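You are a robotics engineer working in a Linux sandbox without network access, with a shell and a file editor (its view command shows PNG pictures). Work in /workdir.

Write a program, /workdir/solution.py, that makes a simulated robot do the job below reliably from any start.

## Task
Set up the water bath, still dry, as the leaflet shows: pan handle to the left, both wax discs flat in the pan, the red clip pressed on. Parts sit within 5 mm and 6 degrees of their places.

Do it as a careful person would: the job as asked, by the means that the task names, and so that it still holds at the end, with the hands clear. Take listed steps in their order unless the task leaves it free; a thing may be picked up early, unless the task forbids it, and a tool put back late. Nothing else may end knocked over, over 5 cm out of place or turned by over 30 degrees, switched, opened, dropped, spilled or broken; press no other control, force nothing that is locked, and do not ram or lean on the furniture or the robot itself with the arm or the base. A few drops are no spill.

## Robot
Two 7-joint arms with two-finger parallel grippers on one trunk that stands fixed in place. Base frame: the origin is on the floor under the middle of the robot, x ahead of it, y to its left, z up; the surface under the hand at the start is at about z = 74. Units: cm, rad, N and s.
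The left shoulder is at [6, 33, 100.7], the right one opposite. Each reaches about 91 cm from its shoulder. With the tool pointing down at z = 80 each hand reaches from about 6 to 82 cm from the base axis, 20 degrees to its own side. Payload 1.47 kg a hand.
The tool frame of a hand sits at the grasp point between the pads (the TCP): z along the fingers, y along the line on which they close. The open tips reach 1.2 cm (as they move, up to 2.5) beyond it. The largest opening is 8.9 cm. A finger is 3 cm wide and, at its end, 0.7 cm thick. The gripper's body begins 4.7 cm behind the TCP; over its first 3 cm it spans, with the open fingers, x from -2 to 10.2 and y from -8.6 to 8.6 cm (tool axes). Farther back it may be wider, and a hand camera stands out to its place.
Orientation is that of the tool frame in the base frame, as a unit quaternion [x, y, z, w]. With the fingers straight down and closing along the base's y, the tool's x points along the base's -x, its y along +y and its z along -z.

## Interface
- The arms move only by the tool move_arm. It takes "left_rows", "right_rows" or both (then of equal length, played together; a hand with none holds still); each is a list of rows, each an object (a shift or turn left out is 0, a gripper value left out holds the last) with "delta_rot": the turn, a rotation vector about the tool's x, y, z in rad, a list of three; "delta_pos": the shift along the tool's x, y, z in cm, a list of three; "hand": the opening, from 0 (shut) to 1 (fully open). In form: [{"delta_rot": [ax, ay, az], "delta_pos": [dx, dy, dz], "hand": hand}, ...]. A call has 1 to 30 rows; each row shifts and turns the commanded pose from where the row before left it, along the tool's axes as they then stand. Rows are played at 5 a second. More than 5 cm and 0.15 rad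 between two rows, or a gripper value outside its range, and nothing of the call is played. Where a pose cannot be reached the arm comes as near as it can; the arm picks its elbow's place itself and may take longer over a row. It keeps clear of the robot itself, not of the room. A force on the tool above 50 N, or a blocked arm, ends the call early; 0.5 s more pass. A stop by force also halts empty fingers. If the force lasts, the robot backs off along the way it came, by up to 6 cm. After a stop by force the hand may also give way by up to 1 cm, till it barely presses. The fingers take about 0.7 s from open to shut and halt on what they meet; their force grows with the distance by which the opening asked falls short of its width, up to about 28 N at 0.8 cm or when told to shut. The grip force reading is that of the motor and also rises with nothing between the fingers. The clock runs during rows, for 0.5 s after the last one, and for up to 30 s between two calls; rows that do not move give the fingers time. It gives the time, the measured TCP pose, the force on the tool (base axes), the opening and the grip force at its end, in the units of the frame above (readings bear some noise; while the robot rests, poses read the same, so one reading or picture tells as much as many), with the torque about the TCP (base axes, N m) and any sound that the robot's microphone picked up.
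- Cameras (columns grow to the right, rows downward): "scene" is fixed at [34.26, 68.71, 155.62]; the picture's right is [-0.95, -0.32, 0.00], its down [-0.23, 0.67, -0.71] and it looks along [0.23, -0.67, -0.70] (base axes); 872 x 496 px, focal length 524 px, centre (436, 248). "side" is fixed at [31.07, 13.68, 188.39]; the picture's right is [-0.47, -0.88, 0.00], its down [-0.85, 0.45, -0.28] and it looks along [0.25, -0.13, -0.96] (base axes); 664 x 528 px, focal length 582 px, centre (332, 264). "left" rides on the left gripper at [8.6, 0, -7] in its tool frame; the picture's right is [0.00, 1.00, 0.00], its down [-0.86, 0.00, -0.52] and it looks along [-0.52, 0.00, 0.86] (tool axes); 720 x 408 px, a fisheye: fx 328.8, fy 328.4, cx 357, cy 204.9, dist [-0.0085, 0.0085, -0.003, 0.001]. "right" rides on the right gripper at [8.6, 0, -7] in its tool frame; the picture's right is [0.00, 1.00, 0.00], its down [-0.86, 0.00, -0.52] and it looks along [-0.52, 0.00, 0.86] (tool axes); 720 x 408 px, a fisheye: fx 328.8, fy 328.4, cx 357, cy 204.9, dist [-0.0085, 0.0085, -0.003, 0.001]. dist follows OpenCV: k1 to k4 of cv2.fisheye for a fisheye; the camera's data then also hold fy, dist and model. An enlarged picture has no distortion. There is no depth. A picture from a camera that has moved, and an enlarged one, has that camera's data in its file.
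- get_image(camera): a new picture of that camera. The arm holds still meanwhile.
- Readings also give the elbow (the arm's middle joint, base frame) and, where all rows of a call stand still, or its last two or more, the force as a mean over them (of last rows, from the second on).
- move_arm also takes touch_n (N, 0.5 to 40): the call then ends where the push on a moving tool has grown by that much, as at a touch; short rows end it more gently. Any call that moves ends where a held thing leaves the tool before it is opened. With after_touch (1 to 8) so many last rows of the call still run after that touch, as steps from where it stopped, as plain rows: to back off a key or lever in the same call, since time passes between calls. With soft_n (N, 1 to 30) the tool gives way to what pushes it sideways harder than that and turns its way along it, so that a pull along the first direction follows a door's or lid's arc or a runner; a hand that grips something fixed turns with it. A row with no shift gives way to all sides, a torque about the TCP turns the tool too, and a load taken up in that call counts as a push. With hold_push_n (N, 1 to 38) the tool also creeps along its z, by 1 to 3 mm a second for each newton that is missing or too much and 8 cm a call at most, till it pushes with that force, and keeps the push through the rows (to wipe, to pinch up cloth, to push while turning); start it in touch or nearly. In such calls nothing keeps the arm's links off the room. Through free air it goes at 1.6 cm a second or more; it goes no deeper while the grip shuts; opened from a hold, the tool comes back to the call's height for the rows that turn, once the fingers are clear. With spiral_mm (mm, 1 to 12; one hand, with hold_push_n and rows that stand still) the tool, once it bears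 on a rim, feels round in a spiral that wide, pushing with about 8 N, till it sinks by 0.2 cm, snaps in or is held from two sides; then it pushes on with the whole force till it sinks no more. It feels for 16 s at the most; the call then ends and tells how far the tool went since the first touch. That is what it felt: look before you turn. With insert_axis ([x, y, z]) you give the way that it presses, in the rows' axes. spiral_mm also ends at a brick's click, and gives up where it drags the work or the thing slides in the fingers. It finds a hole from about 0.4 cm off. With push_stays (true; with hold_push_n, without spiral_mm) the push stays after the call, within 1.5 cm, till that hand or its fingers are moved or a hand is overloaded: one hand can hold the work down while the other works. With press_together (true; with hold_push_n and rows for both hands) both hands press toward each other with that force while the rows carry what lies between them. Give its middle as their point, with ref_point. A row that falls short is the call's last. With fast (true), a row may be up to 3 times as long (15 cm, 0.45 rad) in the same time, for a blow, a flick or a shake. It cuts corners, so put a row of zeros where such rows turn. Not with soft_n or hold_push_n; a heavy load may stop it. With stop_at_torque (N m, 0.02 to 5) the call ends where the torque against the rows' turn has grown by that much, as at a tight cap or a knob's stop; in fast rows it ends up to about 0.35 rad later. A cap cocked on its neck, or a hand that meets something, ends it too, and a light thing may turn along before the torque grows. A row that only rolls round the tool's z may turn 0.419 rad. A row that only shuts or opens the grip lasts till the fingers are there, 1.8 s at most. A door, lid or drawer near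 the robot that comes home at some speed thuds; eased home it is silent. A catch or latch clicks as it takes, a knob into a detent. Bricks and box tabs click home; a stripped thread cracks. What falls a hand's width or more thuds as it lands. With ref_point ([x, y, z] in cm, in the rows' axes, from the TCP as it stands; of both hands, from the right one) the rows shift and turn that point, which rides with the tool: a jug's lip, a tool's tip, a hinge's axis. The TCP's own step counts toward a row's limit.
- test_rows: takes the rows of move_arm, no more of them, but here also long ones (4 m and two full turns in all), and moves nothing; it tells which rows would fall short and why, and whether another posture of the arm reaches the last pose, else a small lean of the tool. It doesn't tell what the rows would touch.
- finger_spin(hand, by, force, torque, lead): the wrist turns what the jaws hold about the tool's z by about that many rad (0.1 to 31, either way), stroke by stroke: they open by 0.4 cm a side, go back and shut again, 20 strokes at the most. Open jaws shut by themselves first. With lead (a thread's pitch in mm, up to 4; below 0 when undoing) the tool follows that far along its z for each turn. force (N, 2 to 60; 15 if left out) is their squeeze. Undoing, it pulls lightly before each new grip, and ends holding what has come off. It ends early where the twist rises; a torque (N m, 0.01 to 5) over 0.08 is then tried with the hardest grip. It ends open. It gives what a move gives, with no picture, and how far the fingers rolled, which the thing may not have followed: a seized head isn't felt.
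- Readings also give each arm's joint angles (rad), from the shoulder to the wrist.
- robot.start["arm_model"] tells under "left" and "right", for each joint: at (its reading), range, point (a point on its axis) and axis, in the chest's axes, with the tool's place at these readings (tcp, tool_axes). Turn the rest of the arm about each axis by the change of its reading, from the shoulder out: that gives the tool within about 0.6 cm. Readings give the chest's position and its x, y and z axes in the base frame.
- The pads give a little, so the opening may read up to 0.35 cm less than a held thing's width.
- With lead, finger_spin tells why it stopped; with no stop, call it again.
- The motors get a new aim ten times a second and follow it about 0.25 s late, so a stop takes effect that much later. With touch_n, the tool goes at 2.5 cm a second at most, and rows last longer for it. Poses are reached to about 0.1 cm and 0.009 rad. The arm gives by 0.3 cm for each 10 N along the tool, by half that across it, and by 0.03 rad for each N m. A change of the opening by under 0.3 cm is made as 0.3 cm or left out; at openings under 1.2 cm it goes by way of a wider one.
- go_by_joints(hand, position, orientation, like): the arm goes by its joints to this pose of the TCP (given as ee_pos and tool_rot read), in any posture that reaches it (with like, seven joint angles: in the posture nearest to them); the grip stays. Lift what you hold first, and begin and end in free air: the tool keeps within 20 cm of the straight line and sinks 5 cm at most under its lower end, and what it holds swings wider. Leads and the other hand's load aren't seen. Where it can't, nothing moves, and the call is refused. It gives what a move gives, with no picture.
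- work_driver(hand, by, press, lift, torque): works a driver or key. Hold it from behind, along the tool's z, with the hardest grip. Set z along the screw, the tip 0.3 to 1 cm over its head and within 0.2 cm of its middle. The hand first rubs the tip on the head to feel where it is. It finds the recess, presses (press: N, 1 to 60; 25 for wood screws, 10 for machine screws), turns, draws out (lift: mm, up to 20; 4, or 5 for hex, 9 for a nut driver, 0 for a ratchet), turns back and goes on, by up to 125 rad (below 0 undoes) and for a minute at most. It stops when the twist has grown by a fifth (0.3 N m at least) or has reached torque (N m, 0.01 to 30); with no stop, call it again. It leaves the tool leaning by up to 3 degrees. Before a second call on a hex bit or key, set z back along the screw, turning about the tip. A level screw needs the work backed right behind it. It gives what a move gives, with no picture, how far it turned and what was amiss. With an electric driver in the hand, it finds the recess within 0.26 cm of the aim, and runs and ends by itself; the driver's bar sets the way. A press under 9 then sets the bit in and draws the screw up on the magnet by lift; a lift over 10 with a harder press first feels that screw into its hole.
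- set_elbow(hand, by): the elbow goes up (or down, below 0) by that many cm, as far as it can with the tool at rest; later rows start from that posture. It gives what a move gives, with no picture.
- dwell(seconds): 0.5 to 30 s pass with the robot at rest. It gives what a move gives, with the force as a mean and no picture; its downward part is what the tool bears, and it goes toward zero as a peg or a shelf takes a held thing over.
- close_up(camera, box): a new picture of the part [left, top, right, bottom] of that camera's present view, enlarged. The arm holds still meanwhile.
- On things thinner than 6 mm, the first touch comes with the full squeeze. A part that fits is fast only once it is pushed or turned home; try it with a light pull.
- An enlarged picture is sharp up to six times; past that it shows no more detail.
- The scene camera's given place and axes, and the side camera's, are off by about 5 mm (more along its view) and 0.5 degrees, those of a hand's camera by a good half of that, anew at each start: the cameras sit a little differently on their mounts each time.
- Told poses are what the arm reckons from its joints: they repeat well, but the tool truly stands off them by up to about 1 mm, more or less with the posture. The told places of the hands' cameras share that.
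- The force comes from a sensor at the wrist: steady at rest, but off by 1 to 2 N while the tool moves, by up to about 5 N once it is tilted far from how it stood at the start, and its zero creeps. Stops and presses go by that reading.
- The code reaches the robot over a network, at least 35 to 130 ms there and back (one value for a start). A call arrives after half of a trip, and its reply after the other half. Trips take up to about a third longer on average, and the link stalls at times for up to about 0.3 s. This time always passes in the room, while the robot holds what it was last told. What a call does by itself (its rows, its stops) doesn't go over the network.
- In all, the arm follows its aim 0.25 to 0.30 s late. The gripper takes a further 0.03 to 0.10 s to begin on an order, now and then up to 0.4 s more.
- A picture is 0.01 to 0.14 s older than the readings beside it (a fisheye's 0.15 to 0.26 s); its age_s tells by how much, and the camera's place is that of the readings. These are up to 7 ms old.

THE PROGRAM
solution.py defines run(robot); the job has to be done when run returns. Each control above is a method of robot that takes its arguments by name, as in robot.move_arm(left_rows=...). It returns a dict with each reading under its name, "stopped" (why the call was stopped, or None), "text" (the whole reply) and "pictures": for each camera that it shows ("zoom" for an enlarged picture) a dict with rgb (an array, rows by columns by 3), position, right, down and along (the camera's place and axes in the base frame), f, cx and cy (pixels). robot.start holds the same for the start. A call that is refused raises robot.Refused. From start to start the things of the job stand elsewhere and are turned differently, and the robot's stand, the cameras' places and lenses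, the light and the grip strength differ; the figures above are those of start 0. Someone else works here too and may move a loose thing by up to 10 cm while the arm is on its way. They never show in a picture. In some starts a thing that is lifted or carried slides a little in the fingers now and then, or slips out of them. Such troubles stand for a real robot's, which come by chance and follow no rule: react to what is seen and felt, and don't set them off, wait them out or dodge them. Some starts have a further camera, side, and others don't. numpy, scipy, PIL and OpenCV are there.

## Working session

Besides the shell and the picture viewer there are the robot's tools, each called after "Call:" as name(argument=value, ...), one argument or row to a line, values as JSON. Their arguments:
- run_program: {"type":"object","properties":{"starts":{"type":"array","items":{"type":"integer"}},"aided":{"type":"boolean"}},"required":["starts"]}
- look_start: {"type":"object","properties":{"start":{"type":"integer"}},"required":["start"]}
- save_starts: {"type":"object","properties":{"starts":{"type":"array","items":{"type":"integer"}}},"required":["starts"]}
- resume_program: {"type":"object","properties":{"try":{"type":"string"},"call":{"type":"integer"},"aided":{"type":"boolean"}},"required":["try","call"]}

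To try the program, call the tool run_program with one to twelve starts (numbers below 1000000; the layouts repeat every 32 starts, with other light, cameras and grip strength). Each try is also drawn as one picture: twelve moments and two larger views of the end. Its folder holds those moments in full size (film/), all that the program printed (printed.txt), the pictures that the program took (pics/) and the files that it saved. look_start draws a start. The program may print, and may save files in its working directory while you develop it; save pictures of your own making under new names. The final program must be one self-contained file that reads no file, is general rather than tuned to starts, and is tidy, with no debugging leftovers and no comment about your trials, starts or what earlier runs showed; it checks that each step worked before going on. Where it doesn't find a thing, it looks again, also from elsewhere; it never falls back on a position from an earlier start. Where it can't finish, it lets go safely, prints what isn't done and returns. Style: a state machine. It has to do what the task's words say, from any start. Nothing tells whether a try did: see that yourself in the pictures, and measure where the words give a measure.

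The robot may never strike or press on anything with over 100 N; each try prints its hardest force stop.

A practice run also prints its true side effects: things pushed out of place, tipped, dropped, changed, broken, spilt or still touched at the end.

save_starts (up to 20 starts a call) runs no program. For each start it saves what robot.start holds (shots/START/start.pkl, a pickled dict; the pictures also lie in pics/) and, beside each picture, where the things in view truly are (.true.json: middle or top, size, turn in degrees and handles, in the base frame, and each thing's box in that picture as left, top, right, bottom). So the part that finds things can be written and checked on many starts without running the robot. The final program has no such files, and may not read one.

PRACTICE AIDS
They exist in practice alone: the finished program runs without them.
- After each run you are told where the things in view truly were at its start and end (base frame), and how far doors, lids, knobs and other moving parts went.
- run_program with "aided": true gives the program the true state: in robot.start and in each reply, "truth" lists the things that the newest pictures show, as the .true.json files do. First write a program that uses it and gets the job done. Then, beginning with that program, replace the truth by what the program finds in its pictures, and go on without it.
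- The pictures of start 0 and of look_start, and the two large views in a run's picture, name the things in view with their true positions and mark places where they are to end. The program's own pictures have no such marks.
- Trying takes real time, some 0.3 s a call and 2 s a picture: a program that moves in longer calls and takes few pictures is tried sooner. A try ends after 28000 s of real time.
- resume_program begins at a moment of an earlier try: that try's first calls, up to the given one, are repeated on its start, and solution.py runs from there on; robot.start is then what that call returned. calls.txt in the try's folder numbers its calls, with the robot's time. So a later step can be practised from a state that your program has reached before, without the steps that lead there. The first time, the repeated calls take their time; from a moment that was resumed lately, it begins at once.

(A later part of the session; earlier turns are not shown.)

```bash
cd /workdir && cat src/30_edges.py src/40_search.py
```

```text
# ---------------------------------------------------------------------------------------------
# Fitting shapes to pictures
# ---------------------------------------------------------------------------------------------

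class View:
    """An undistorted picture, the pose of its camera and what is known to stand in its way."""

    def __init__(self, picture, camera, covers=()):
        self.f, self.centre = picture["f"], np.array([picture["cx"], picture["cy"]]) - 0.5
        self.camera, self.covers = camera, list(covers)
        self.rgb = picture["rgb"]
        self.size = np.array(self.rgb.shape[1::-1])
        self.smooth = cv2.GaussianBlur(self.rgb.astype(np.float32), (0, 0), 0.8)

    @property
    def eye(self):
        return self.camera[:3, 3]

    def project(self, points):
        """Pixels and depths of points of the base frame."""
        local = (points - self.eye) @ self.camera[:3, :3]
        depth = np.maximum(local[..., 2], 1e-3)
        return self.centre + self.f * local[..., :2] / depth[..., None], depth

    def rays(self, pixels):
        flat = (np.asarray(pixels, float) - self.centre) / self.f
        local = np.concatenate([flat, np.ones(flat.shape[:-1] + (1,))], axis=-1)
        return unit(local @ self.camera[:3, :3].T)

    def on_level(self, pixels, z):
        rays = self.rays(pixels)
        return self.eye + rays * ((z - self.eye[2]) / np.minimum(rays[..., 2:], -1e-3))

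    def holds(self, pixels, border=3):
        return np.all((pixels > border) & (pixels < self.size - 1 - border), axis=-1)

    def sees(self, points, others=()):
        """Which points lie in the picture with nothing in front of them."""
        seen = self.holds(self.project(points)[0])
        seen[seen] = in_sight(points[seen], self.eye, self.covers + list(others))
        return seen


def in_sight(points, eye, things):
    """Which points none of the things hides from an eye."""
    seen = np.ones(len(points), bool)
    for shape, T in things:
        back = inverse(T)
        seen[seen] = ~shape.blocks(apply(back, points[seen]), apply(back, eye), 0.05)
    return seen


def sample(image, pixels):
    pixels = pixels.astype(np.float32)
    return cv2.remap(image, pixels[..., 0], pixels[..., 1], cv2.INTER_LINEAR,
                     borderMode=cv2.BORDER_REPLICATE)


def facing_edges(shape, eye):
    """Indices of the edge samples of a shape that show from a point of its own frame."""
    edges = shape.edges
    sight = unit(eye - edges[:, :3])
    front_a = np.sum(sight * edges[:, 6:9], axis=1) > 0
    front_b = np.sum(sight * edges[:, 9:12], axis=1) > 0
    end_on = np.abs(np.sum(sight * edges[:, 3:6], axis=1)) > 0.97
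    index = np.flatnonzero(((front_a != front_b) | (front_a & (edges[:, 12] > 0))) & ~end_on)
    return index[~shape.blocks(edges[index, :3], eye, -0.02)]


def visible_edges(shape, T, view, others=()):
    """Indices of the edge samples of a shape at pose T that show in a view."""
    index = facing_edges(shape, apply(inverse(T), view.eye))
    return index[view.sees(apply(T, shape.edges[index, :3]), others)]


def project_edges(edges, T, view):
    """Points, pixels, the edges' normals in the picture, and depths."""
    points = apply(T, edges[:, :3])
    pixels, depth = view.project(points)
    ahead = view.project(points + 0.01 * edges[:, 3:6] @ T[:3, :3].T)[0]
    along = unit(ahead - pixels)
    return points, pixels, along[:, ::-1] * [-1, 1], depth


def find_steps(view, pixels, normals, reach):
    """Steps of colour along each normal: their offsets in pixels and weights from 0 to 1."""
    offsets = np.arange(-reach - 2, reach + 3)
    along = normals[:, ::-1] * [1, -1]
    line = pixels[:, None] + offsets[None, :, None] * normals[:, None]
    profile = sum(sample(view.smooth, line + k * along[:, None]) for k in (-3, -1.5, 0, 1.5, 3)) / 5
    rise = profile[:, 2:] - profile[:, :-2]
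    slope = np.linalg.norm(rise, axis=2)
    contrast = np.linalg.norm(rise[:, 1:-1] / (profile[:, 2:-2] + 25), axis=2)
    before, here, after = slope[:, :-2], slope[:, 1:-1], slope[:, 2:]
    peak = (here > before) & (here >= after)
    where = offsets[2:-2] + 0.5 * (before - after) / np.minimum(before - 2 * here + after, -1e-6)
    weight = np.where(peak, contrast ** 2 / (contrast ** 2 + 0.09 ** 2), 0)
    return np.where(peak, where, 0), weight


def pixel_rates(view, points, normals, depth, about):
    """How far each edge moves along its normal for a shift and a turn about a point."""
    flat = (view.project(points)[0] - view.centre) / view.f
    local = np.column_stack([normals, -np.sum(normals * flat, axis=1)]) * (view.f / depth)[:, None]
    rate = local @ view.camera[:3, :3].T
    return np.hstack([rate, np.cross(points - about, rate)])


def match(where, weight, shift, sigma):
    """For each sample, the miss to the steps near it and how much to trust that."""
    miss = where - shift[:, None]
    near = weight * np.exp(-0.5 * (miss / sigma[:, None]) ** 2)
    total = near.sum(axis=1)
    return (near * miss).sum(axis=1) / (total + 1e-9), total / (total + 0.15), near.max(axis=1)


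FREE = np.diag([1, 1, 1, 5, 5, 5.0])
LEVEL = np.diag([1, 1, 1, 1e8, 1e8, 5.0])
SLIDING = np.diag([1, 1, 1e6, 1e8, 1e8, 5.0])
SHIFTING = np.diag([1, 1, 1e6, 1e9, 1e9, 1e9])
IN_FINGERS = np.diag([1, 100, 1, 300, 5, 300.0])


@dataclass
class Fit:
    pose: np.ndarray
    score: float = 0.0
    count: int = 0
    scores: list = field(default_factory=list)
    spread: float = np.inf


def fit_shape(shape, start, views, others=(), blur=(0.4, 0.2, 0.1, 0.05, 0.03), hold=None):
    """Move a shape from `start` till its edges lie on those of the views.  `blur` lists the
    shrinking search widths in cm; `hold` is a 6 x 6 stiffness that ties the pose to `start`."""
    T = start
    about = apply(start, shape.centre)
    hold = FREE if hold is None else hold
    normal = hold
    for width in blur:
        batches = []
        for view in views:
            index = visible_edges(shape, T, view, others)
            if len(index) >= 5:
                points, pixels, normals, depth = project_edges(shape.edges[index], T, view)
                sigma = np.maximum(width * view.f / depth, 0.9)
                steps = find_steps(view, pixels, normals, int(min(3 * sigma.max() + 1, 70)))
                batches.append((pixel_rates(view, points, normals, depth, about), sigma, *steps))
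        if not batches:
            return Fit(T)
        moved = T @ inverse(start)
        gone = np.concatenate([apply(moved, about) - about, rotvec(moved[:3, :3])])
        step = np.zeros(6)
        for _ in range(7):
            normal, right = hold.astype(float), -hold @ (gone + step)
            for rates, sigma, where, weight in batches:
                miss, trust, _ = match(where, weight, rates @ step, sigma)
                weighted = rates.T * (0.25 * trust / sigma ** 2)
                normal, right = normal + weighted @ rates, right + weighted @ miss
            step = step + 1.4 * np.linalg.solve(normal, right)
        T = nudged(T, step, about)
    fit = rate_shape(shape, T, views, others)
    fit.spread = np.sqrt(np.linalg.eigvalsh(np.linalg.inv(normal)[:3, :3])[-1])
    return fit


def rate_shape(shape, T, views, others=(), width=0.04):
    """The share of a shape's visible edges that the views bear out."""
    fit, total = Fit(T), 0.0
    for view in views:
        index = visible_edges(shape, T, view, others)
        if len(index) < 5:
            fit.scores.append(np.nan)
            continue
        _, pixels, normals, depth = project_edges(shape.edges[index], T, view)
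        sigma = np.maximum(width * view.f / depth, 1.0)
        steps = find_steps(view, pixels, normals, int(min(3 * sigma.max() + 1, 70)))
        support = match(*steps, np.zeros(len(index)), sigma)[2]
        fit.scores.append(support.mean())
        fit.count += len(index)
        total += support.sum()
    fit.score = total / max(fit.count, 1)
    return fit


# ---------------------------------------------------------------------------------------------
# Searching for things
# ---------------------------------------------------------------------------------------------

LEAST_WORTH, SURE_WORTH = 0.46, 0.56
DIRECTIONS = 6
TEAL, RED, MAROON, GREY, NOT_GREY = DIRECTIONS + np.arange(5)


def ramp(value, zero, one):
    return np.clip((value - zero) / (one - zero), 0, 1)


def colour_shares(image):
    """How much each pixel is of each colour."""
    r, g, b = np.moveaxis(image + 2, -1, 0)
    grey = ramp(np.minimum(np.minimum(r, g), b) / np.maximum(np.maximum(r, g), b), 0.6, 0.78)
    return [ramp(np.minimum(g, b) / r, 1.2, 1.55), ramp(g / r, 0.62, 0.52),
            ramp(g / r, 0.82, 0.72) * ramp(b / g, 0.7, 0.8), grey, 1 - grey]


def edge_shares(image):
    """How strong an edge each pixel has, for each direction."""
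    dx, dy = (cv2.Sobel(image, cv2.CV_32F, *order) / (4 * (image + 25)) for order in ((1, 0), (0, 1)))
    plain, skew = np.sum(dx * dx - dy * dy, axis=2), np.sum(2 * dx * dy, axis=2)
    power, normal = np.hypot(plain, skew), np.arctan2(skew, plain) / 2
    strength = power / (power + 0.2 ** 2)
    off = [np.abs(wrap(normal - k * np.pi / DIRECTIONS, np.pi)) for k in range(DIRECTIONS)]
    return [cv2.dilate(strength * ramp(angle, 32 * DEG, 17 * DEG), np.ones((3, 3))) for angle in off]


class Evidence:
    """Edges and colours that several views agree on, as maps of level slices through a box."""

    CELL, SLICE = 0.25, 0.4

    def __init__(self, views, low, high):
        self.low, self.size = np.array(low), (np.subtract(high, low)[:2] / self.CELL).astype(int)
        self.sheets = [self._sheet(view, np.array(high)) for view in views]
        self.slices = {}

    def _scale(self, eye, z):
        return (eye[2] - self.low[2]) / max(eye[2] - z, 0.4 * (eye[2] - self.low[2]))

    def _sheet(self, view, high):
        """A view's maps on the floor of the box; higher slices are these, scaled about the eye."""
        foot, corners = view.eye[:2], np.array([self.low[:2], high[:2]])
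        corners = np.vstack([corners, foot + (corners - foot) * self._scale(view.eye, high[2])])
        first = np.maximum(corners.min(axis=0), foot - 60)
        size = ((np.minimum(corners.max(axis=0), foot + 60) - first).clip(1) + 1).astype(int)

        def floor(per_cm):
            x, y = np.meshgrid(*[first[k] + (np.arange(size[k] * per_cm) + 0.5) / per_cm for k in (0, 1)])
            return np.stack([x, y, np.full_like(x, self.low[2])], axis=-1)

        image = sample(view.smooth, view.project(floor(8))[0])
        seen = view.sees(floor(1).reshape(-1, 3)).reshape(size[::-1]).astype(np.float32)
        maps = edge_shares(image) + colour_shares(image) + [np.ones(image.shape[:2])]
        cells = tuple((size / self.CELL).astype(int))
        seen = cv2.resize(cv2.erode(seen, np.ones((2, 2))), cells)
        return view.eye, first, [seen * cv2.resize(m.astype(np.float32), cells, interpolation=cv2.INTER_AREA)
                                 for m in maps]

    def slice(self, index):
        if index not in self.slices:
            total = 0
            for eye, first, maps in self.sheets:
                scale = self._scale(eye, self.low[2] + index * self.SLICE)
                origin = (eye[:2] + (self.low[:2] - eye[:2]) * scale - first) / self.CELL - 0.5
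                warp = np.column_stack([scale * np.eye(2), origin])
                total = total + np.array([cv2.warpAffine(
                    m, warp, tuple(self.size), flags=cv2.INTER_LINEAR | cv2.WARP_INVERSE_MAP) for m in maps])
            self.slices[index] = total[:-1] / (total[-1] + 0.15)
        return self.slices[index]

    def _cells(self, points):
        return np.rint(points / [self.CELL, self.CELL, self.SLICE]).astype(int)

    def sweep(self, template, z):
        """A template's score at each cell of the level z."""
        points, channels, weights = template
        score, (w, h) = np.zeros(self.size[::-1], np.float32), self.size
        cells = self._cells(points + (z - self.low[2]) * EZ)
        cells[:, :2] = np.clip(cells[:, :2], -self.size, self.size)
        for (x, y, level), channel, weight in zip(cells, channels, weights):
            part = score[max(-y, 0):h - max(y, 0), max(-x, 0):w - max(x, 0)]
            part += float(weight) * self.slice(level)[channel, max(y, 0):h + min(y, 0), max(x, 0):w + min(x, 0)]
        return score

    def score(self, template, place):
        points, channels, weights = template
        return sum(weight * self.slice(level)[channel, y, x]
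                   for (x, y, level), channel, weight in zip(self._cells(points + place - self.low), channels, weights)
                   if 0 <= x < self.size[0] and 0 <= y < self.size[1])

    def place(self, row, column, z):
        return np.array([self.low[0] + column * self.CELL, self.low[1] + row * self.CELL, z])


@dataclass(eq=False)
class Looks:
    """How to search for a thing.  Its `core` is swept in each of the `stances`; where that is
    only its round part, the `spins` about its axis are tried at the best places.  `paint` lists
    (colour, points that lie behind it)."""
    shape: Shape
    stances: list
    paint: list
    core: Shape = None
    spins: tuple = (0.0,)
    spun_paint: tuple = ()
    odd_stances: tuple = ()

    def template(self, R, whole):
        """Points about the thing's origin as it shows from above, with their maps and weights."""
        shape = self.shape if whole or self.core is None else self.core
        edges = shape.edges[facing_edges(shape, shape.centre + 500 * R[2])]
        edges = edges[np.unique(np.linspace(0, len(edges) - 1, 200 if whole else 64).astype(int))]
        along = edges[:, 3:6] @ R.T
        channels = np.rint(np.arctan2(along[:, 0], -along[:, 1]) * DIRECTIONS / np.pi) % DIRECTIONS
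        points, weights = [edges[:, :3]], np.full(len(edges), 0.65 / len(edges))
        paint = list(self.paint) + list(self.spun_paint) * whole
        for colour, spots in paint:
            points.append(spots)
            channels = np.append(channels, [colour] * len(spots))
            weights = np.append(weights, [0.35 / len(paint) / len(spots)] * len(spots))
        return np.vstack(points) @ R.T, channels.astype(int), weights

    def painted(self, T, views, others):
        """The share of the thing's colour that the views bear out."""
        share = 1.0
        for colour, spots in self.paint + list(self.spun_paint):
            spots = apply(T, spots)
            seen = np.vstack([sample(view.smooth, view.project(spots)[0][None])[0, view.sees(spots, others)]
                              for view in views])
            if len(seen) and colour != NOT_GREY:
                share = min(share, colour_shares(seen)[colour - DIRECTIONS].mean())
        return share


def candidates(looks, evidence, grounds, stances):
    """Rough poses, best first, of a thing whose lowest point lies at one of the `grounds`."""
    best = np.zeros(evidence.size[::-1], np.float32)
    which, tried = np.zeros(best.shape, int), []
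    core = looks.core or looks.shape
    for R in stances:
        template = looks.template(R, False)
        for ground in grounds:
            z = ground - (core.outline @ R[2]).min()
            score = evidence.sweep(template, z)
            which[score > best] = len(tried)
            np.maximum(best, score, out=best)
            tried.append((R, z))
    for _ in range(24):
        row, column = np.unravel_index(best.argmax(), best.shape)
        R, z = tried[which[row, column]]
        place = evidence.place(row, column, z)
        spun = [R @ turn(spin * EZ) for spin in looks.spins]
        if len(spun) > 1:
            R = max(spun, key=lambda S: evidence.score(looks.template(S, True), place))
        yield pose(place, R)
        cv2.circle(best, (int(column), int(row)), int(0.5 * core.radius / evidence.CELL), 0, -1)


def overlaps(shape, T, others):
    """Whether a shape at pose T would share its room with another thing."""
    return any(separation(T, place)[0] < 0.8 for other, place in others if other is shape) \
        or clearance(shape, T, others, 0) < -0.6


def search(looks, views, areas, others, hold=None, hints=()):
    """The best fit of a thing in some views, or None.  `areas` pairs evidence with the heights
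    at which the thing may lie there, and `hints` are poses to try first."""
    def rounds():
        yield hints, [(shape, T) for shape, T in others if shape is looks.shape]
        for stances, (evidence, grounds) in itertools.product((looks.stances, looks.odd_stances), areas):
            if stances:
                possible = (T for T in candidates(looks, evidence, grounds, stances)
                            if clearance(looks.shape, T, others, 0) > -1.5)
                yield itertools.islice(possible, 4), others

    best, best_worth = None, LEAST_WORTH
    for starts, solid in rounds():
        for T in starts:
            fit = fit_shape(looks.shape, T, views, others, (0.35, 0.25, 0.15, 0.1), hold)
            worth = fit.score * np.sqrt(looks.painted(fit.pose, views, others))
            if worth > best_worth and fit.count > 30 and not overlaps(looks.shape, fit.pose, solid):
                best, best_worth = fit, worth
        if best_worth > SURE_WORTH:
            break
    return best


def yaws(count, period=2 * np.pi):
    return np.arange(count) * period / count


def leaning(degrees, count):
    """Stances of a round thing whose axis leans by so many degrees, in `count` directions."""
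    return [turn(yaw * EZ) @ turn(d * DEG * EY) for d in degrees for yaw in yaws(count if d % 180 else 1)]


def spots_along(a, b, count):
    return np.linspace(a, b, count)


def spots_round(radius, z):
    return radius * ring_points(8) + z * EZ


def round_part(shape, solids):
    return Shape(shape.solids[:solids], shape.spacing, shape.marks)


CLIP_FALLS = [turn(a * DEG * axis) for a, axis in ((90, EX), (-90, EX), (180, EX), (90, EY), (-28, EY))]

WARMER_LOOKS = Looks(WARMER, [np.eye(3)], [(GREY, spots_round(4, 5.6))], round_part(WARMER, 1),
                     yaws(30, np.pi / 2) - 0.75 * np.pi)
LEAFLET_LOOKS = Looks(LEAFLET, [turn(yaw * DEG * EZ) for yaw in range(-120, -59, 2)],
                      [(GREY, spots_along((-20, 0.7, 1), (20, 0.7, 1), 9)),
                       (NOT_GREY, spots_along((-20, -1, 0), (20, -1, 0), 9))]
                      + [(NOT_GREY, spots_along((x, 0, 0), (x, 3.5, 5), 3)) for x in both(22)],
                      leaflet_shape(21, 7))
POT_LOOKS = Looks(POT, leaning((0, 7), 8), [(GREY, spots_round(4.5, 5.5))], round_part(POT, 3),
                  yaws(30, np.pi), odd_stances=leaning((16, 28), 12))
TRIVET_LOOKS = Looks(TRIVET, leaning((0, 12), 8), [(GREY, spots_round(3.2, 1.2))], round_part(TRIVET, 1),
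                     yaws(30, 2 * np.pi / 3), odd_stances=leaning((25, 40, 55), 12))
COLLAR_LOOKS = Looks(COLLAR, leaning((0, 7), 8), [(GREY, spots_round(5.3, 1))], round_part(COLLAR, 2),
                     yaws(36, np.pi), odd_stances=leaning((15, 25, 35), 12))
PAN_LOOKS = Looks(PAN, leaning((0, 10), 8), [(GREY, spots_round(2.5, 7.5))], round_part(PAN, 6), yaws(72),
                  [(MAROON, spots_along((-13.5, 0, 7.9), (-6.5, 0, 7.9), 8))],
                  leaning((22, 34, 46, 58, 72), 24) + leaning((86,), 48))
DISC_LOOKS = Looks(DISC, leaning((0, 27), 8), [(TEAL, spots_round(1.9, 0.9))],
                   odd_stances=leaning((55, 88), 16))
CLIP_LOOKS = Looks(CLIP, [turn(yaw * EZ) for yaw in yaws(24)],
                   [(RED, np.array([(0.9, -0.8, 1.6), (0.9, 0.8, 1.6), (0.9, 0, 0.6), (1.3, 0, 1.8),
                                    (0, -0.4, 1.7), (0, 0.4, 1.7), (-1.4, 0, 1.7)]))],
                   odd_stances=[turn(yaw * EZ) @ R for R in CLIP_FALLS for yaw in yaws(24)])
THERMOMETER_LOOKS = Looks(THERMOMETER, leaning((90,), 90),
                          [(GREY, spots_along((0, 0, -6.8), (0, 0, -0.5), 8)), (GREY, spots_round(1, 0.6))]
                          + [(NOT_GREY, spots_along((0, y, -7), (0, y, -2), 5)) for y in both(0.8)],
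                          odd_stances=leaning((180,), 1) + leaning((66, 77), 72))
```

```bash
cd /workdir && cat src/50_arm.py src/60_parts.py
```

```text
# ---------------------------------------------------------------------------------------------
# Arms
# ---------------------------------------------------------------------------------------------

class Trouble(Exception):
    """A step did not go as planned."""


def tool_down(yaw, lean=0.0):
    """Fingers down and the camera on the side `yaw`, then leant so that they point that way."""
    return turn(yaw * EZ) @ turn(-lean * EY) @ np.diag([1.0, -1, -1])


def camera_over(eye, R):
    """The tool pose with the axes R whose camera is at a point."""
    return pose(eye - R @ CAMERA_MOUNT[:3, 3], R)


class Chain:
    """An arm's joints, to tell beforehand what it can reach.  All works on stacks of poses."""

    SPARE, LEAST_ELBOW_BEND, MOST_FOREARM_ROLL, LEAST_WRIST_BEND = 0.22, 0.78, 2.0, 0.25

    def __init__(self, model, chest, tool):
        self.rest, self.tool = np.array(model["at"]), tool
        self.points = apply(chest, model["point"])
        self.axes = unit(model["axis"]) @ chest[:3, :3].T
        self.low, self.high = np.transpose(np.add(model["range"], [self.SPARE, -self.SPARE]))
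        self.low[3:6] = self.LEAST_ELBOW_BEND, -self.MOST_FOREARM_ROLL, self.LEAST_WRIST_BEND
        self.high[4] = self.MOST_FOREARM_ROLL

    def forward(self, joints):
        """Tool poses, and the joints' axes and points."""
        R, p = np.tile(np.eye(3), (len(joints), 1, 1)), np.zeros((len(joints), 3))
        axes, points = [], []
        for axis, point, angle in zip(self.axes, self.points, (joints - self.rest).T):
            axes.append(R @ axis)
            points.append(R @ point + p)
            R = R @ turn(np.outer(angle, axis))
            p = points[-1] - R @ point
        moved = np.tile(np.eye(4), (len(joints), 1, 1))
        moved[:, :3, :3], moved[:, :3, 3] = R, p
        return moved @ self.tool, np.stack(axes, axis=1), np.stack(points, axis=1)

    def solve(self, targets, seed=None, slack=0.2):
        """Joint angles for tool poses, and which of the poses are in easy reach."""
        targets = np.asarray(targets)
        joints = self._guess(targets) if seed is None else np.array(seed, float)
        for _ in range(18):
            tools, axes, points = self.forward(joints)
            twist = rotvec(targets[:, :3, :3] @ tools[:, :3, :3].transpose(0, 2, 1))
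            miss = np.hstack([targets[:, :3, 3] - tools[:, :3, 3], 25 * twist])
            rates = np.concatenate([np.cross(axes, tools[:, None, :3, 3] - points), 25 * axes], 2)
            ease = -joints * [0, 0, 0.3, 0, 0.05, 0, 0]
            rest = miss - np.einsum("nj,njk->nk", ease, rates)
            pull = np.linalg.solve(rates.transpose(0, 2, 1) @ rates + np.eye(6), rest[..., None])
            step = ease + (rates @ pull)[..., 0]
            joints += step / np.maximum(1, np.abs(step).max(axis=1, keepdims=True) / 0.5)
            joints[:, :6] = np.clip(joints[:, :6], self.low[:6], self.high[:6])
        if seed is None:
            joints[:, 6] = wrap(joints[:, 6])
        return joints, (np.linalg.norm(miss, axis=1) < slack) & (np.abs(joints[:, 6]) < self.high[6] + slack / 10)

    def _guess(self, targets):
        wrist = targets[:, :3, 3] - 25 * targets[:, :3, 2] - self.points[0]
        joints = np.tile([0, 0.2, 0, 1.8, 0, 1.2, 0], (len(targets), 1)).astype(float)
        joints[:, 0] = np.arctan2(wrist[:, 1], wrist[:, 0]) * self.axes[0, 2]
        tools, axes, _ = self.forward(joints)
        twist = rotvec(targets[:, :3, :3] @ tools[:, :3, :3].transpose(0, 2, 1))
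        joints[:, 6] = np.sum(twist * axes[:, 6], axis=1)
        return joints

    def strain(self, joints):
        """A cost for postures near the limits of reach, or with the upper arm leaning back."""
        excess = [0.05 - joints[:, 1], 1.15 - joints[:, 3], np.abs(joints[:, 4]) - 0.9,
                  0.6 - joints[:, 5], np.abs(joints[:, 6]) - 2.3]
        return np.array([2, 3, 0.5, 2, 2]) @ np.maximum(excess, 0)


class Arm:
    """One arm with its readings and its camera."""

    def __init__(self, robot, side):
        self.robot, self.side, self.reading = robot, side, robot.start
        chest = pose(robot.start["chest position"], np.transpose(robot.start["chest axes"]))
        self.chain = Chain(robot.start["arm_model"][side], chest, self.tool)
        self.outward = np.sign(self.chain.points[0, 1])
        self.aim = self.seen_tool = self.tool
        self.lens = robot.start["pictures"][side]
        self.camera_error, self.calibrated = np.eye(4), False
        self.heard = ""
        self.parking = pose((56, 50 * self.outward, 111), tool_down(0))

    def read(self, name):
        return np.array(self.reading[f"{self.side}_{name}"], float)

    @property
    def tool(self):
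        return pose(self.read("ee_pos"), Rotation.from_quat(self.read("tool_rot")).as_matrix())

    @property
    def gap(self):
        return float(self.read("finger_gap"))

    @property
    def joints(self):
        return self.read("joint angles")

    @property
    def push(self):
        """The force with which the tool bears down."""
        return self.read("contact_force")[2]

    def rows_to(self, targets, step, turn_step):
        """Rows that lead the commanded pose through the targets, with the pose after each."""
        rows, poses, last = [], [], self.aim
        for target in targets:
            distance, angle = separation(last, target)
            count, first = int(max(distance / step, angle / turn_step)) + 1, last
            for k in range(1, count + 1):
                poses.append(blend(first, target, k / count))
                change, last = inverse(last) @ poses[-1], poses[-1]
                rows.append({"delta_pos": change[:3, 3].tolist(),
                             "delta_rot": rotvec(change[:3, :3]).tolist()})
        return rows, poses

    def play(self, rows, **options):
        self.reading = self.robot.move_arm(**{self.side + "_rows": rows}, **options)
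        self.heard += str(self.reading.get("heard") or "")
        return self.reading["stopped"]

    def move(self, targets, step=3.5, turn_step=0.13, gap=None, **options):
        """Go through the target poses; the fingers narrow to `gap` first, or widen to it last.
        Returns why the arm stopped early, or None."""
        rows, poses = self.rows_to(targets, step, turn_step)
        if gap is not None:
            rows[0 if gap < self.gap else -1]["hand"] = float(np.clip(gap / FULL_GAP, 0, 1))
        for first in range(0, len(rows), 30):
            stopped = self.play(rows[first:first + 30], **options)
            self.aim = self.tool if stopped else poses[first:first + 30][-1]
            if stopped:
                return stopped
        return None

    def follow(self, path, **options):
        """Go through poses in free air, and make sure of having arrived."""
        stopped = self.move(path, **options)
        if stopped:
            raise Trouble(f"the {self.side} arm {stopped}")
        miss = separation(self.tool, path[-1])[0]
        if miss > 0.25:
            self.aim = self.tool
        if miss > 1.0:
            raise Trouble(f"the {self.side} arm fell short")

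    def set_gap(self, gap):
        self.play([{"hand": float(np.clip(gap / FULL_GAP, 0, 1))}])

    def squeeze(self, width):
        """Shut the fingers firmly on a thing of some width.  Returns whether anything holds them apart."""
        asked = max(width - 1.0, 0.0)
        self.set_gap(asked)
        return self.gap - asked > min(0.3, width / 2)

    def rest(self, seconds=0.5):
        """Stand still, and go on from where the tool has truly come to."""
        self.reading = self.robot.dwell(seconds=seconds)
        self.aim = self.tool

    @property
    def swivel(self):
        """How far the elbow has wandered from standing upright."""
        return abs(self.joints[2])

    def raise_elbow(self):
        self.reading = self.robot.set_elbow(hand=self.side, by=15)
        self.aim = self.tool

    def go_by_joints(self, target):
        joints = self.chain.solve([target])[0][0]
        self.reading = self.robot.go_by_joints(
            hand=self.side, position=target[:3, 3].tolist(),
            orientation=Rotation.from_matrix(target[:3, :3]).as_quat().tolist(),
            like=joints.tolist())
        self.aim = target

    def look(self, points=None):
        """A close-up of some points of the base frame, or of the middle of the camera's view."""
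        self.rest()
        size = np.array(self.lens["rgb"].shape[1::-1])
        middle, half = size / 2, size[1] / 2
        if points is not None:
            local = apply(inverse(self.tool @ CAMERA_MOUNT), points)
            spread = self.lens["f"] * angle_between(local, EZ)[:, None] * unit(local[:, :2])
            pixels = np.clip(spread + [self.lens["cx"], self.lens["cy"]], 0, size)
            half = np.clip(np.ptp(pixels, axis=0).max() / 2 + 10, 40, half)
            middle = np.clip((pixels.min(axis=0) + pixels.max(axis=0)) / 2, half, size - half)
        corners = np.concatenate([middle - half, middle + half])
        picture = self.robot.close_up(camera=self.side, box=[int(c) for c in corners])["pictures"]["zoom"]
        axes = np.transpose([picture[name] for name in ("right", "down", "along")])
        told = pose(picture["position"], Rotation.from_matrix(axes).as_matrix())
        self.seen_tool = told @ inverse(CAMERA_MOUNT)
        return View(picture, told @ self.camera_error, [(fingers_shape(self.gap), self.seen_tool)])

    def calibrate(self):
        """Find how the camera truly sits on its mount from where it sees the fingers."""
        errors = []
        for gap in (6.5, 3.0):
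            self.set_gap(gap)
            view = self.look(apply(self.tool, box_corners(both(1.6), both(gap / 2 + 1.6), (-2.5, finger_reach(gap)))))
            fingers, tool = view.covers.pop()
            fit = fit_shape(fingers, tool, [view], blur=(0.3, 0.2, 0.1, 0.05, 0.03, 0.02, 0.015),
                            hold=np.diag([10, 10, 10, 4e4, 4e4, 4e4]))
            if fit.score > 0.5:
                errors.append(inverse(view.camera) @ tool @ inverse(fit.pose) @ view.camera)
        self.calibrated = len(errors) == 2 and separation(*errors)[0] < 0.12
        if errors:
            self.camera_error = self.camera_error @ blend(errors[0], errors[-1], 0.5)



# ---------------------------------------------------------------------------------------------
# The parts, their grasps and their places
# ---------------------------------------------------------------------------------------------

@dataclass(eq=False)
class Grasp:
    """The TCP's pose in a part's frame, the width between the pads, how poor a hold it is, and
    whether it serves to seat the part or only to move it about."""
    tool: np.ndarray
    width: float
    cost: float = 0.0
    seats: bool = True


def pinches(point, across, down, width, bite, leans, spins=(0,), cost=0.0, slide=1.0, seats=True):
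    """Grasps that close along `across` on a point, with the pads' lowest corner `bite` past it.
    They lean about the closing line, slide towards that corner, and spin about the part's z."""
    grasps = []
    for spin, lean, y in itertools.product(spins, leans, (across, -across)):
        z = turn(lean * DEG * across) @ down
        x = np.cross(y, z)
        dip = x @ down
        aside = np.clip(3 * dip, -slide, slide)
        depth = (bite - (PAD_CORNER - abs(aside)) * abs(dip)) / (z @ down)
        tool = pose(point - aside * x + (depth - finger_reach(width)) * z, np.column_stack([x, y, z]))
        grasps.append(Grasp(pose(R=turn(spin * EZ)) @ tool, width, cost + abs(lean) / 50, seats))
    return grasps


def touches(point, leans):
    """Poses of the shut fingertips, with their face or their lowest corner just over a point."""
    grasps = []
    for yaw, lean in itertools.product(yaws(12), leans):
        R = tool_down(yaw, lean * DEG)
        tip = (-np.sign(lean) * (PAD_CORNER - 0.1), 0, finger_reach(0))
        grasps.append(Grasp(pose(point + 0.5 * EZ - R @ tip, R), 0, abs(lean) / 10))
    return grasps


def either_way(*leans):
    return [0] + [sign * lean for lean in leans for sign in both(1)]


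def either_side(point, across, down, width, bite, leans):
    """Grasps that only move a thing about, and their mirror images in y."""
    return [grasp for mirror in ((1, 1, 1), (1, -1, 1))
            for grasp in pinches(np.multiply(point, mirror), across, unit(down) * mirror, width, bite, leans,
                                 cost=1.0, slide=0, seats=False)]


POT_GRASPS = pinches((6.94, 0, 4.8), EX, -EZ, 0.44, 1.5, either_way(15, 30), yaws(24), slide=0)
TRIVET_GRASPS = (pinches((0.6, 0, 1.0), EY, -EZ, 7.58, 0.75, either_way(8, 16, 30), yaws(3), slide=0)
                 + pinches((2.92, 0, 1.0), EX, -EZ, 1.73, 0.75, either_way(10), cost=0.5, slide=0,
                           spins=[(gap + off) * DEG for gap in (60, 180, 300) for off in either_way(10, 20)])
                 + pinches((5.6, 0, 1.0), EY, -EZ, 0.54, 0.75, either_way(15, 30, 45), yaws(3), 1.5, slide=0))
COLLAR_GRASPS = pinches((5.85, 0, 0.9), EX, -EZ, 3.49, 0.65, either_way(8, 16), yaws(24), slide=0)
PAN_GRASPS = (pinches((4.13, 0, 7.2), unit(EX - 0.078 * EZ), unit(-EZ - 0.078 * EX), 0.6, 1.4,
                      either_way(15, 30, 45), yaws(24), slide=0)
              + pinches((-7.8, 0, 7.8), EY, -EZ, 1.74, 1.3, either_way(15, 30, 45), cost=1.5, slide=0)
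              + either_side((-7.8, 0, 7.82), EZ, EY, 1.37, 1.2, either_way(15, 30))
              + either_side((TAB_X, 1.0, 10.1), EX, (0, 1, -0.45), 0.3, 0, either_way(10)))
DISC_GRASPS = (pinches((0, 0, 1.1), EX, -EZ, 5.18, 0.7, either_way(4, 8), yaws(8, np.pi), slide=0)
               + pinches((0, 0, 1.1), EX, -EZ, 5.18, 0.8, either_way(16, 30, 45)[1:], yaws(8, np.pi), seats=False)
               + pinches((0, 0, 0.8), EZ, -EX, 1.6, 0.5, [0], yaws(12), 1.0, seats=False))
CLIP_GRASPS = (pinches((SLOT_X, 0, 1.5), EY, -EZ, 2.36, 0.9, either_way(10, 20, 30, 45, 60))
               + pinches((0, 0, 1.6), EX, -EZ, 3.28, 0.9, either_way(10, 20, 30, 45, 60), cost=1.5)
               + [grasp for point, across, down, width in (
                   ((0.45, 0, 1.2), EY, (1, 0, -1), 2.36), ((0.45, 0, 1.0), EY, (1, 0, 1), 2.36),
                   ((0, 0, 1.2), EX, (0, 1, -1), 3.28), ((1.0, 0, 1.1), EY, EX, 2.36),
                   ((SLOT_X, 0, 1.5), EY, EZ, 2.36), ((SLOT_X, 0.5, 1.1), EZ, EY, 2.2))
                  for grasp in either_side(point, across, down, width, 0, [0])])
DIAL_GRASPS = pinches((0, 0, 0.61), EY, -EX, 3.78, 1.3, (0, -15, -25, -35, -45, -55), yaws(24), slide=0.6)
THERMOMETER_GRASPS = ([grasp for grasp in DIAL_GRASPS if grasp.tool[2, 0] < 1e-6]
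                      + [grasp for z, bite, cost in ((-3.0, 1.1, 1.5), (-3.0, 0.6, 2.0), (-5.5, 0.6, 2.5))
                         for grasp in pinches((0, 0, z), EY, -EX, 0.28, bite, either_way(20, 45),
                                              yaws(24), cost, 0, seats=False)]
                      + pinches((0, 0, 0.61), EZ, -EX, 1.22, -0.65, [0], yaws(24), 3.0, seats=False))
CLIP_TOUCHES = touches((SLOT_X, 0, CLIP_TOP), either_way(12, 24))
DISC_TOUCHES = touches((0, 0, 1.6), [0])

ANY_SPIN = yaws(24)
CLOSE_BLUR = (0.4, 0.25, 0.15, 0.08, 0.05, 0.03)


@dataclass(eq=False)
class Part:
    """A thing of the job.  Its seat lies at `offset` from its `base`, and `spins` are the turns
    about its axis that leave it as it is.  A part that `follows` is fitted to its base.

    On its way down it is clear of the rest `hover` above its seat, has `play` to the sides, which
    the camera may misjudge by `doubt`, and can no longer miss from `guided` above its seat.  It is
    let go at one of the heights `falls`.  If it has tumbled, it may be righted by way of `halfway`."""
    name: str
    looks: Looks
    grasps: list = ()
    spins: tuple = (0.0,)
    base: "Part" = None
    offset: tuple = (0, 0, 0)
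    follows: bool = False
    hover: float = 0.0
    play: tuple = (0.15, 0.15)
    doubt: tuple = (0.15, 0.15)
    guided: float = 0.45
    falls: tuple = (0.0,)
    halfway: tuple = ()
    pose: np.ndarray = None
    placed: bool = False
    picks: int = 0
    adjustments: int = 0

    @property
    def shape(self):
        return self.looks.shape

    def outline(self, scale):
        return apply(self.pose, self.shape.centre + scale * (self.shape.outline - self.shape.centre))

    def alike(self, T):
        return [T @ pose(R=turn(spin * EZ)) for spin in self.spins]

    def nearest_alike(self, T, other):
        return min(self.alike(T), key=lambda same: separation(same, other)[1])

    def errors(self, place):
        """By what distance and angle the part misses a place."""
        distance, angle = separation(self.pose, self.nearest_alike(place, self.pose))
        if self.spins is ANY_SPIN:
            angle = angle_between(self.pose[:3, 2], place[:3, 2])
        return distance, angle

    def rests_on(self, other):
        return self.placed and self.base is not None and (self.base is other or self.base.rests_on(other))

    def fit(self, starts, views, others, hold=None):
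        """The best fit to some views, searching narrowly and widely from each of some poses.
        The first is the likeliest, and a spin that does not show stays as it is there."""
        def worth(fit):
            distance, angle = separation(fit.pose, starts[0])
            return fit.score * fit.count ** 0.25 * (1 - 0.03 * distance - 0.3 * angle)

        fits = [fit_shape(self.shape, start, views, others, CLOSE_BLUR[widest:], hold)
                for start in starts for widest in (3, 2, 0)]
        if self.spins is ANY_SPIN:
            R = starts[0][:3, :3]
            for fit in fits:
                fit.pose = pose(fit.pose[:3, 3], turn_onto(R[:, 2], fit.pose[:3, 2]) @ R)
        return max(fits, key=worth)

    def settled(self, fit, views, others):
        """A fit, set level if the views bear that out as well."""
        if tilt(fit.pose) < 12 * DEG:
            level = self.fit([levelled(fit.pose, self.shape.centre)], views, others, LEVEL)
            if level.score > fit.score - 0.04 or self.base is None:
                return level
        return fit


class Scene:
    """What is known to stand where.  The parts are in the leaflet's order."""

    def __init__(self):
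        self.warmer = Part("warmer", WARMER_LOOKS, placed=True)
        self.pot = Part("pot", POT_LOOKS, POT_GRASPS, yaws(2), self.warmer, (0, 0, PLATE_TOP), hover=2.0)
        self.trivet = Part("trivet", TRIVET_LOOKS, TRIVET_GRASPS, yaws(3), self.pot, (0, 0, 0.47),
                           hover=7.3, falls=(0, 0.3, 0.6, 1.2))
        self.collar = Part("collar", COLLAR_LOOKS, COLLAR_GRASPS, yaws(2), self.pot, (0, 0, 5.33), hover=2.5)
        self.pan = Part("pan", PAN_LOOKS, PAN_GRASPS, (0,), self.collar, (0, 0, -3.3), hover=6.2,
                        play=(0.25, 0.25), doubt=(0.25, 0.25))
        self.discs = [Part(f"{name} wax disc", DISC_LOOKS, DISC_GRASPS, ANY_SPIN, self.pan, (0, 0, z),
                           hover=3.0, falls=np.array([7.7, 8.2]) - z)
                      for name, z in (("lower", 0.35), ("upper", 1.95))]
        self.clip = Part("clip", CLIP_LOOKS, CLIP_GRASPS, (0,), self.pan, (TAB_X - SLOT_X, 0, 8.65),
                         follows=True, hover=3.2, play=(0.025, 0.15), doubt=(0.1, 0.15), guided=1.1,
                         halfway=(turn(90 * DEG * EY),))
        self.thermometer = Part("thermometer", THERMOMETER_LOOKS, THERMOMETER_GRASPS, ANY_SPIN, self.clip,
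                                (EYE_X, 0, CLIP_TOP + 1.0), follows=True, hover=8.0, play=(0.12, 0.12),
                                doubt=(0.12, 0.12), guided=4.0)
        self.parts = [self.pot, self.trivet, self.collar, self.pan, *self.discs, self.clip, self.thermometer]
        self.covers = {self.pot: self.collar, self.trivet: self.collar, self.discs[0]: self.discs[1],
                       self.clip: self.thermometer}
        self.leaflet = None

    @property
    def board_level(self):
        return 0.0 if self.warmer.pose is None else self.warmer.pose[2, 3]

    @property
    def table_level(self):
        return self.board_level - BOARD_THICKNESS

    def ground(self):
        return [(shape, self.warmer.pose) for shape in (BOARD, TABLE) if self.warmer.pose is not None]

    def fixtures(self):
        if self.warmer.pose is None:
            return []
        return [(shape, self.warmer.pose) for shape in (BLOCK, PEG)] + [self.leaflet] * bool(self.leaflet)

    def things(self, without=None):
        """All that stands on the ground, as (shape, pose) pairs."""
        return self.fixtures() + [(part.shape, part.pose) for part in [self.warmer] + self.parts
                                  if part is not without and part.pose is not None]

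    def before(self, part):
        return self.parts[:self.parts.index(part)]

    def after(self, part):
        return self.parts[self.parts.index(part) + 1:]

    def things_at_turn(self, part):
        """What will stand around when all parts before this one are in their places."""
        return (self.fixtures()
                + [(p.shape, p.pose if p.placed else self.seat(p)) for p in [self.warmer] + self.before(part)]
                + [(p.shape, p.pose) for p in self.after(part) if p.pose is not None])

    def in_turn(self, part):
        return all(earlier.placed for earlier in self.before(part))

    def in_sight(self):
        """The parts of the bath that no other covers."""
        return [part for part in self.parts if part.placed and not (part in self.covers and self.covers[part].placed)]

    def seat(self, part):
        """Where a part belongs.  Unless it follows its base, it is centred between that and the warmer."""
        base = part.base.pose if part.base.placed else self.seat(part.base)
        if not part.follows:
            aside = (self.warmer.pose[:3, 3] - base[:3, 3]) * [0.5, 0.5, 0]
            base = pose(base[:3, 3] + aside, self.warmer.pose[:3, :3])
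        return base @ pose(part.offset)

    def seated(self, part):
        """Whether a part lies in its seat, if perhaps a little shifted or turned."""
        seat = self.seat(part)
        distance, angle = part.errors(seat)
        return (abs(part.pose[2, 3] - seat[2, 3]) < 0.4 and tilt(part.pose) < (9 if part.follows else 4) * DEG
                and distance < (0.5 if part.follows else 1.8) and angle < 25 * DEG)

    def within(self, part, most_distance, most_angle):
        distance, angle = part.errors(self.seat(part))
        return distance < most_distance and angle < most_angle
```

```bash
cd /workdir && cat src/70_planner.py
```

```text
# ---------------------------------------------------------------------------------------------
# Planning
# ---------------------------------------------------------------------------------------------

LEAST_ROOM, TRAVEL_ROOM, STANDOFF_ROOM = 0.15, 1.5, 2.0
TRAVEL_HEIGHT, LIFT = 4.0, 4.5


@dataclass
class Hold:
    """A hand on a part that lies at `place`.  Opened to `gap`, the hand comes and goes along
    the shift `standoff`."""
    arm: Arm
    grasp: Grasp
    place: np.ndarray
    gap: float
    standoff: np.ndarray
    cost: float

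    @property
    def tool(self):
        return self.place @ self.grasp.tool


def reach_costs(arm, tools, rise):
    """The strain of taking each tool pose and of rising from it; infinite out of reach."""
    costs = np.full(len(tools), np.inf)
    slant = angle_between(tools[:, :3, 2], -EZ)
    index = np.flatnonzero(slant < 80 * DEG)
    if len(index):
        low, low_reached = arm.chain.solve(tools[index])
        high, high_reached = arm.chain.solve(tools[index] + pose(rise * EZ) - np.eye(4), low)
        strain = np.maximum(arm.chain.strain(low), arm.chain.strain(high)) + 0.8 * slant[index] ** 3
        costs[index] = np.where(low_reached & high_reached, strain, np.inf)
    return costs


class Site:
    """The ways for an arm to hold a part at one of some poses, of which lower ones are better.
    With a `hover`, the part is put there from that high above; with none, it is taken away."""

    def __init__(self, arm, shape, grasps, places, things, ground, hover=None):
        self.arm, self.shape, self.grasps, self.places = arm, shape, grasps, np.array(places)
        self.things, self.ground, self.hover = things, ground, hover
        self.openings = (0.7,) if hover else (1.6, 0.8)
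        self._costs, self._holds = {}, {}

    def bar(self, indices):
        self._costs.update((index, np.array([np.inf])) for index in indices)

    def least_costs(self, indices):
        """Lower bounds for the costs of some grasps."""
        fresh = [index for index in indices if index not in self._costs]
        if fresh:
            tools = self.places @ np.array([self.grasps[index].tool for index in fresh])[:, None]
            costs = reach_costs(self.arm, tools.reshape(-1, 4, 4), self.hover or LIFT)
            heights = self.places[:, 2, 3] - self.places[:, 2, 3].min()
            self._costs.update(zip(fresh, costs.reshape(len(fresh), -1) + heights))
        return np.array([self._costs[index].min() for index in indices])

    def hold(self, index):
        """The best hold with one of the grasps, or None."""
        if index not in self._holds:
            self.least_costs([index])
            best, costs = None, self._costs[index]
            for k in np.argsort(costs):
                if costs[k] >= (best.cost - 0.3 if best else np.inf):
                    break
                hold = self._try(self.grasps[index], self.places[k], costs[k])
                if hold and (best is None or hold.cost < best.cost):
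                    best = hold
            self._holds[index], self._costs[index] = best, np.array([best.cost if best else np.inf])
        return self._holds[index]

    def _try(self, grasp, place, cost):
        tool, shut = place @ grasp.tool, hand_shape(grasp.width)
        if clearance(shut, tool, self.ground, 1) < 0.1 or any(
                clearance(shut, shifted(tool, up * EZ), self.things, 1) < LEAST_ROOM
                for up in np.arange(0, self.hover or 1, 1.5)):
            return None
        ways = [-tool[:3, 2], unit(EZ - tool[2, 1] * tool[:3, 1])]
        best = None
        for extra, way in itertools.product(self.openings, ways[:1 + (angle_between(*ways) > 5 * DEG)]):
            gap = min(grasp.width + extra, FULL_GAP)
            room, length = self._way_out(hand_shape(gap), tool, way, place)
            total = cost + 3 * max(0.4 * self.openings[0] - room, 0)
            if room >= LEAST_ROOM and (best is None or total < best.cost) \
                    and self.arm.chain.solve([shifted(tool, length * way)])[1][0]:
                best = Hold(self.arm, grasp, place, gap, length * way, total)
            if best and room >= 0.4 * extra:
                break
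        return best

    def _way_out(self, hand, tool, way, place):
        """The least room of the open hand along a way, and how far it must go to be clear."""
        things, least = self.things + [(self.shape, place)], np.inf
        for length in (0, 1, 2, 3, 4.5, 6, 7.5, 9, 10.5, 12, 14, 16, 18):
            room = clearance(hand, shifted(tool, length * way), things, STANDOFF_ROOM)
            least, clear = min(least, room), room >= STANDOFF_ROOM
            if length and not self.hover and least >= LEAST_ROOM:
                carried = clearance(self.shape, shifted(place, length * way), self.things, TRAVEL_ROOM)
                if carried < -0.15:
                    break
                clear = clear and carried >= TRAVEL_ROOM and length * way[2] > TRAVEL_HEIGHT + 0.2
            if clear or least < LEAST_ROOM:
                return least, length
        return 0.0, 0.0


def best_move(sources, targets, limit=np.inf):
    """The cheapest pair of holds, with one arm and one grasp, from some sites to others."""
    options = []
    for source, target in zip(sources, targets):
        indices = np.arange(len(source.grasps))
        bounds = source.least_costs(indices) + [grasp.cost for grasp in source.grasps]
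        indices = indices[np.isfinite(bounds)]
        options += [(bound, index, source, target)
                    for index, bound in zip(indices, bounds[indices] + target.least_costs(indices))]
    best = None
    for bound, index, source, target in sorted(options, key=lambda option: option[0]):
        if bound >= limit:
            break
        pick = source.hold(index)
        put = pick and target.hold(index)
        if put and pick.grasp.cost + pick.cost + put.cost < limit:
            best = Move(pick, put)
            limit = best.cost - 0.2
    return best


@dataclass
class Move:
    pick: Hold
    put: Hold

    @property
    def cost(self):
        return self.pick.grasp.cost + self.pick.cost + self.put.cost


class Planner:
    """Chooses how a part gets to its seat: at once, or by way of a free spot on the board."""

    def __init__(self, scene, arms, part, grasps=None):
        self.scene, self.arms, self.part, self.grasps = scene, arms, part, grasps or part.grasps
        self.now, self.then = scene.things(part), scene.things_at_turn(part)
        self.seats = self.seat_sites(part.alike(scene.seat(part)))

    def seat_sites(self, seats):
        sites = self.sites([shifted(T, fall * EZ) for T in seats for fall in self.part.falls],
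                           self.then, self.part.hover)
        for site in sites:
            site.bar([index for index, grasp in enumerate(self.grasps) if not grasp.seats])
        return sites

    def sites(self, places, things, hover=None):
        return [Site(arm, self.part.shape, self.grasps, places, things, self.scene.ground(), hover)
                for arm in self.arms]

    def direct(self, limit=np.inf):
        """The move to the seat, once it is the part's turn."""
        return best_move(self.sites([self.part.pose], self.then), self.seats, limit)

    def hold_in_place(self):
        """A hold on the part that leaves it where it is, or None."""
        sites = self.sites([self.part.pose], self.now, 1.0)
        move = best_move(sites, sites)
        return move and move.pick

    def free_spots(self, stance):
        """Groups of poses on the board in which the part would lie clear of all else, best first."""
        shape, warmer = self.part.shape, self.scene.warmer.pose
        spots = []
        for x, y in itertools.product(range(-32, 33, 4), range(-13, 12, 4)):
            places, rooms = [], []
            for yaw in yaws(8):
                R = turn(yaw * EZ) @ stance
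                T = pose((x, y, 0) - R @ shape.centre * [1, 1, 0] - (shape.outline @ R[2]).min() * EZ, R)
                if np.all(BOARD.solids[0].distance(apply(T, shape.outline) * [1, 1, 0] - EZ) < 0):
                    places.append(warmer @ T)
                    rooms.append(clearance(shape, places[-1], self.now + self.then, 7))
            places = [T for T, room in zip(places, rooms) if room > 1.5]
            if places:
                way = separation(places[0], self.part.pose)[0]
                spots.append((0.05 * way + 0.06 * abs(x) - np.sum(rooms) / 8, places))
        return [places for _, places in sorted(spots, key=lambda spot: spot[0])]

    def by_spot(self, limit, stance=None, targets=None):
        """A move to a spot from which the seat, or other targets, can be reached, for less than
        `limit` in all."""
        stance = self.part.looks.stances[0] if stance is None else stance
        sources, best = self.sites([self.part.pose], self.now), None
        for tried, places in enumerate(self.free_spots(stance)[:20]):
            for place in places:
                second = best_move(self.sites([place], self.then), targets or self.seats, limit)
                first = second and best_move(sources, self.sites(self.part.alike(place), self.now, LIFT),
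                                             limit - second.cost)
                if first:
                    best, limit = first, first.cost + second.cost
            if best and tried >= 1:
                break
        return best

    def by_two_spots(self):
        """A move of a tumbled part to a spot from which it can be set upright."""
        if angle_between(self.part.pose[2, :3], self.part.looks.stances[0][2]) < 20 * DEG:
            return None
        upright = [T for places in self.free_spots(self.part.looks.stances[0])[:4] for T in places]
        targets = self.sites(upright, self.now, LIFT)
        moves = (self.by_spot(np.inf, stance, targets) for stance in (*self.part.halfway, self.part.pose[:3, :3]))
        return next(filter(None, moves), None)


def route(arm, target, bodies, scene, things):
    """Tool poses that lead to a target.  The straight way is raised, and drawn towards the
    shoulder, as far as reach and the things in the way ask.  `bodies` are the (shape, pose)
    pairs that ride with the tool."""
    first, last = arm.chain.solve([arm.aim, target])[0]
    first[6] = arm.joints[6] + wrap(first[6] - arm.joints[6])
    count = int(max(separation(arm.aim, target)[0] / 3, np.abs(last - first).max() / 0.13)) + 2
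    line = arm.chain.forward(np.linspace(first, last, count))[0]
    line[:, :3, 3] = np.linspace(arm.aim[:3, 3], target[:3, 3], count)
    line[0], line[-1] = arm.aim, target
    inward = unit((arm.chain.points[0] - line[count // 2, :3, 3]) * [1, 1, 0])
    grid = np.tile(line[:, None, None], (1, 16, 5, 1, 1))
    grid[..., :3, 3] += 1.5 * np.arange(16)[:, None, None] * EZ + 2.5 * np.arange(5)[:, None] * inward
    seeds = np.repeat(np.linspace(first, last, count), 16 * 5, axis=0)
    reached = arm.chain.solve(grid.reshape(-1, 4, 4), seeds)[1].reshape(grid.shape[:3])
    start, goal = (0, 0, 0), (count - 1, 0, 0)
    reached[goal] = True

    @lru_cache(maxsize=None)
    def room(node):
        return min(clearance(shape, grid[node] @ T, things, TRAVEL_ROOM) for shape, T in bodies)

    def roomy(node):
        lowest = min(apply(grid[node] @ T, shape.outline)[:, 2].min() for shape, T in bodies)
        return lowest > scene.board_level + TRAVEL_HEIGHT and room(node) >= TRAVEL_ROOM

    def length(a, b):
        return np.linalg.norm(np.subtract(a, b) * [3, 1.5, 3.5])

    queue, paths = [(0.0, 0.0, [start])], {}
    while queue:
        _, cost, path = heapq.heappop(queue)
        node = path[-1]
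        sideways = len(path) > 1 and node[::2] != path[-2][::2]
        if node in paths or (sideways and not roomy(node)) \
                or room(node) < min(LEAST_ROOM, room(start) - 0.1, room(goal) - 0.1):
            continue
        if node == goal:
            return [grid[step] for step in path[1:]]
        paths[node] = path
        steps = itertools.product((0, 1), (-1, 0, 1), (-1, 0, 1)) if roomy(node) else ((0, -1, 0), (0, 1, 0))
        for step in steps:
            ahead = tuple(int(k) for k in np.add(node, step))
            if min(ahead) >= 0 and np.all(np.less(ahead, reached.shape)) and reached[ahead] and ahead not in paths:
                further = cost + length(node, ahead)
                heapq.heappush(queue, (further + 1.2 * length(ahead, goal), further, path + [ahead]))
    raise Trouble(f"the {arm.side} hand finds no free way")


def vantages(arm, shape, T, things, ground, attitudes, room):
    """Two tool poses, with some `room` about the hand, from which its camera sees much of a
    thing from different sides; or none.  `attitudes` are the outward yaws and the leans to try."""
    centre, tools, costs = apply(T, shape.centre), [], []
    for further, yaw, lean in itertools.product((0, 6, 14), *attitudes):
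        R = tool_down(yaw * arm.outward * DEG, lean * DEG)
        eye = centre - (15 + 1.3 * shape.radius + further) * R @ CAMERA_MOUNT[:3, 2]
        tools.append(camera_over(eye, R))
        costs.append(0.06 * further)
    tools = np.array(tools)
    costs += reach_costs(arm, tools, 1.5)
    eyes, joints = (tools @ CAMERA_MOUNT)[:, :3, 3], arm.chain.solve(tools)[0]
    for k in np.flatnonzero(np.isfinite(costs)):
        if clearance(hand_shape(FULL_GAP), tools[k], things + ground + [(shape, T)], room) < room:
            costs[k] = np.inf
        else:
            edges = apply(T, shape.edges[facing_edges(shape, apply(inverse(T), eyes[k])), :3])
            costs[k] += 5 * np.mean(~in_sight(edges, eyes[k], things + [(fingers_shape(FULL_GAP), tools[k])]))
    apart = angle_between(eyes[:, None] - centre, eyes[None] - centre)
    pairs = ((costs + 0.15 * np.linalg.norm(joints - arm.joints, axis=1))[:, None] + costs[None]
             + 0.15 * np.linalg.norm(joints[:, None] - joints[None], axis=2)
             + 6 * np.maximum(40 * DEG - apart, 0))
    return [tools[k] for k in np.unravel_index(pairs.argmin(), pairs.shape) if np.isfinite(pairs.min())]
```

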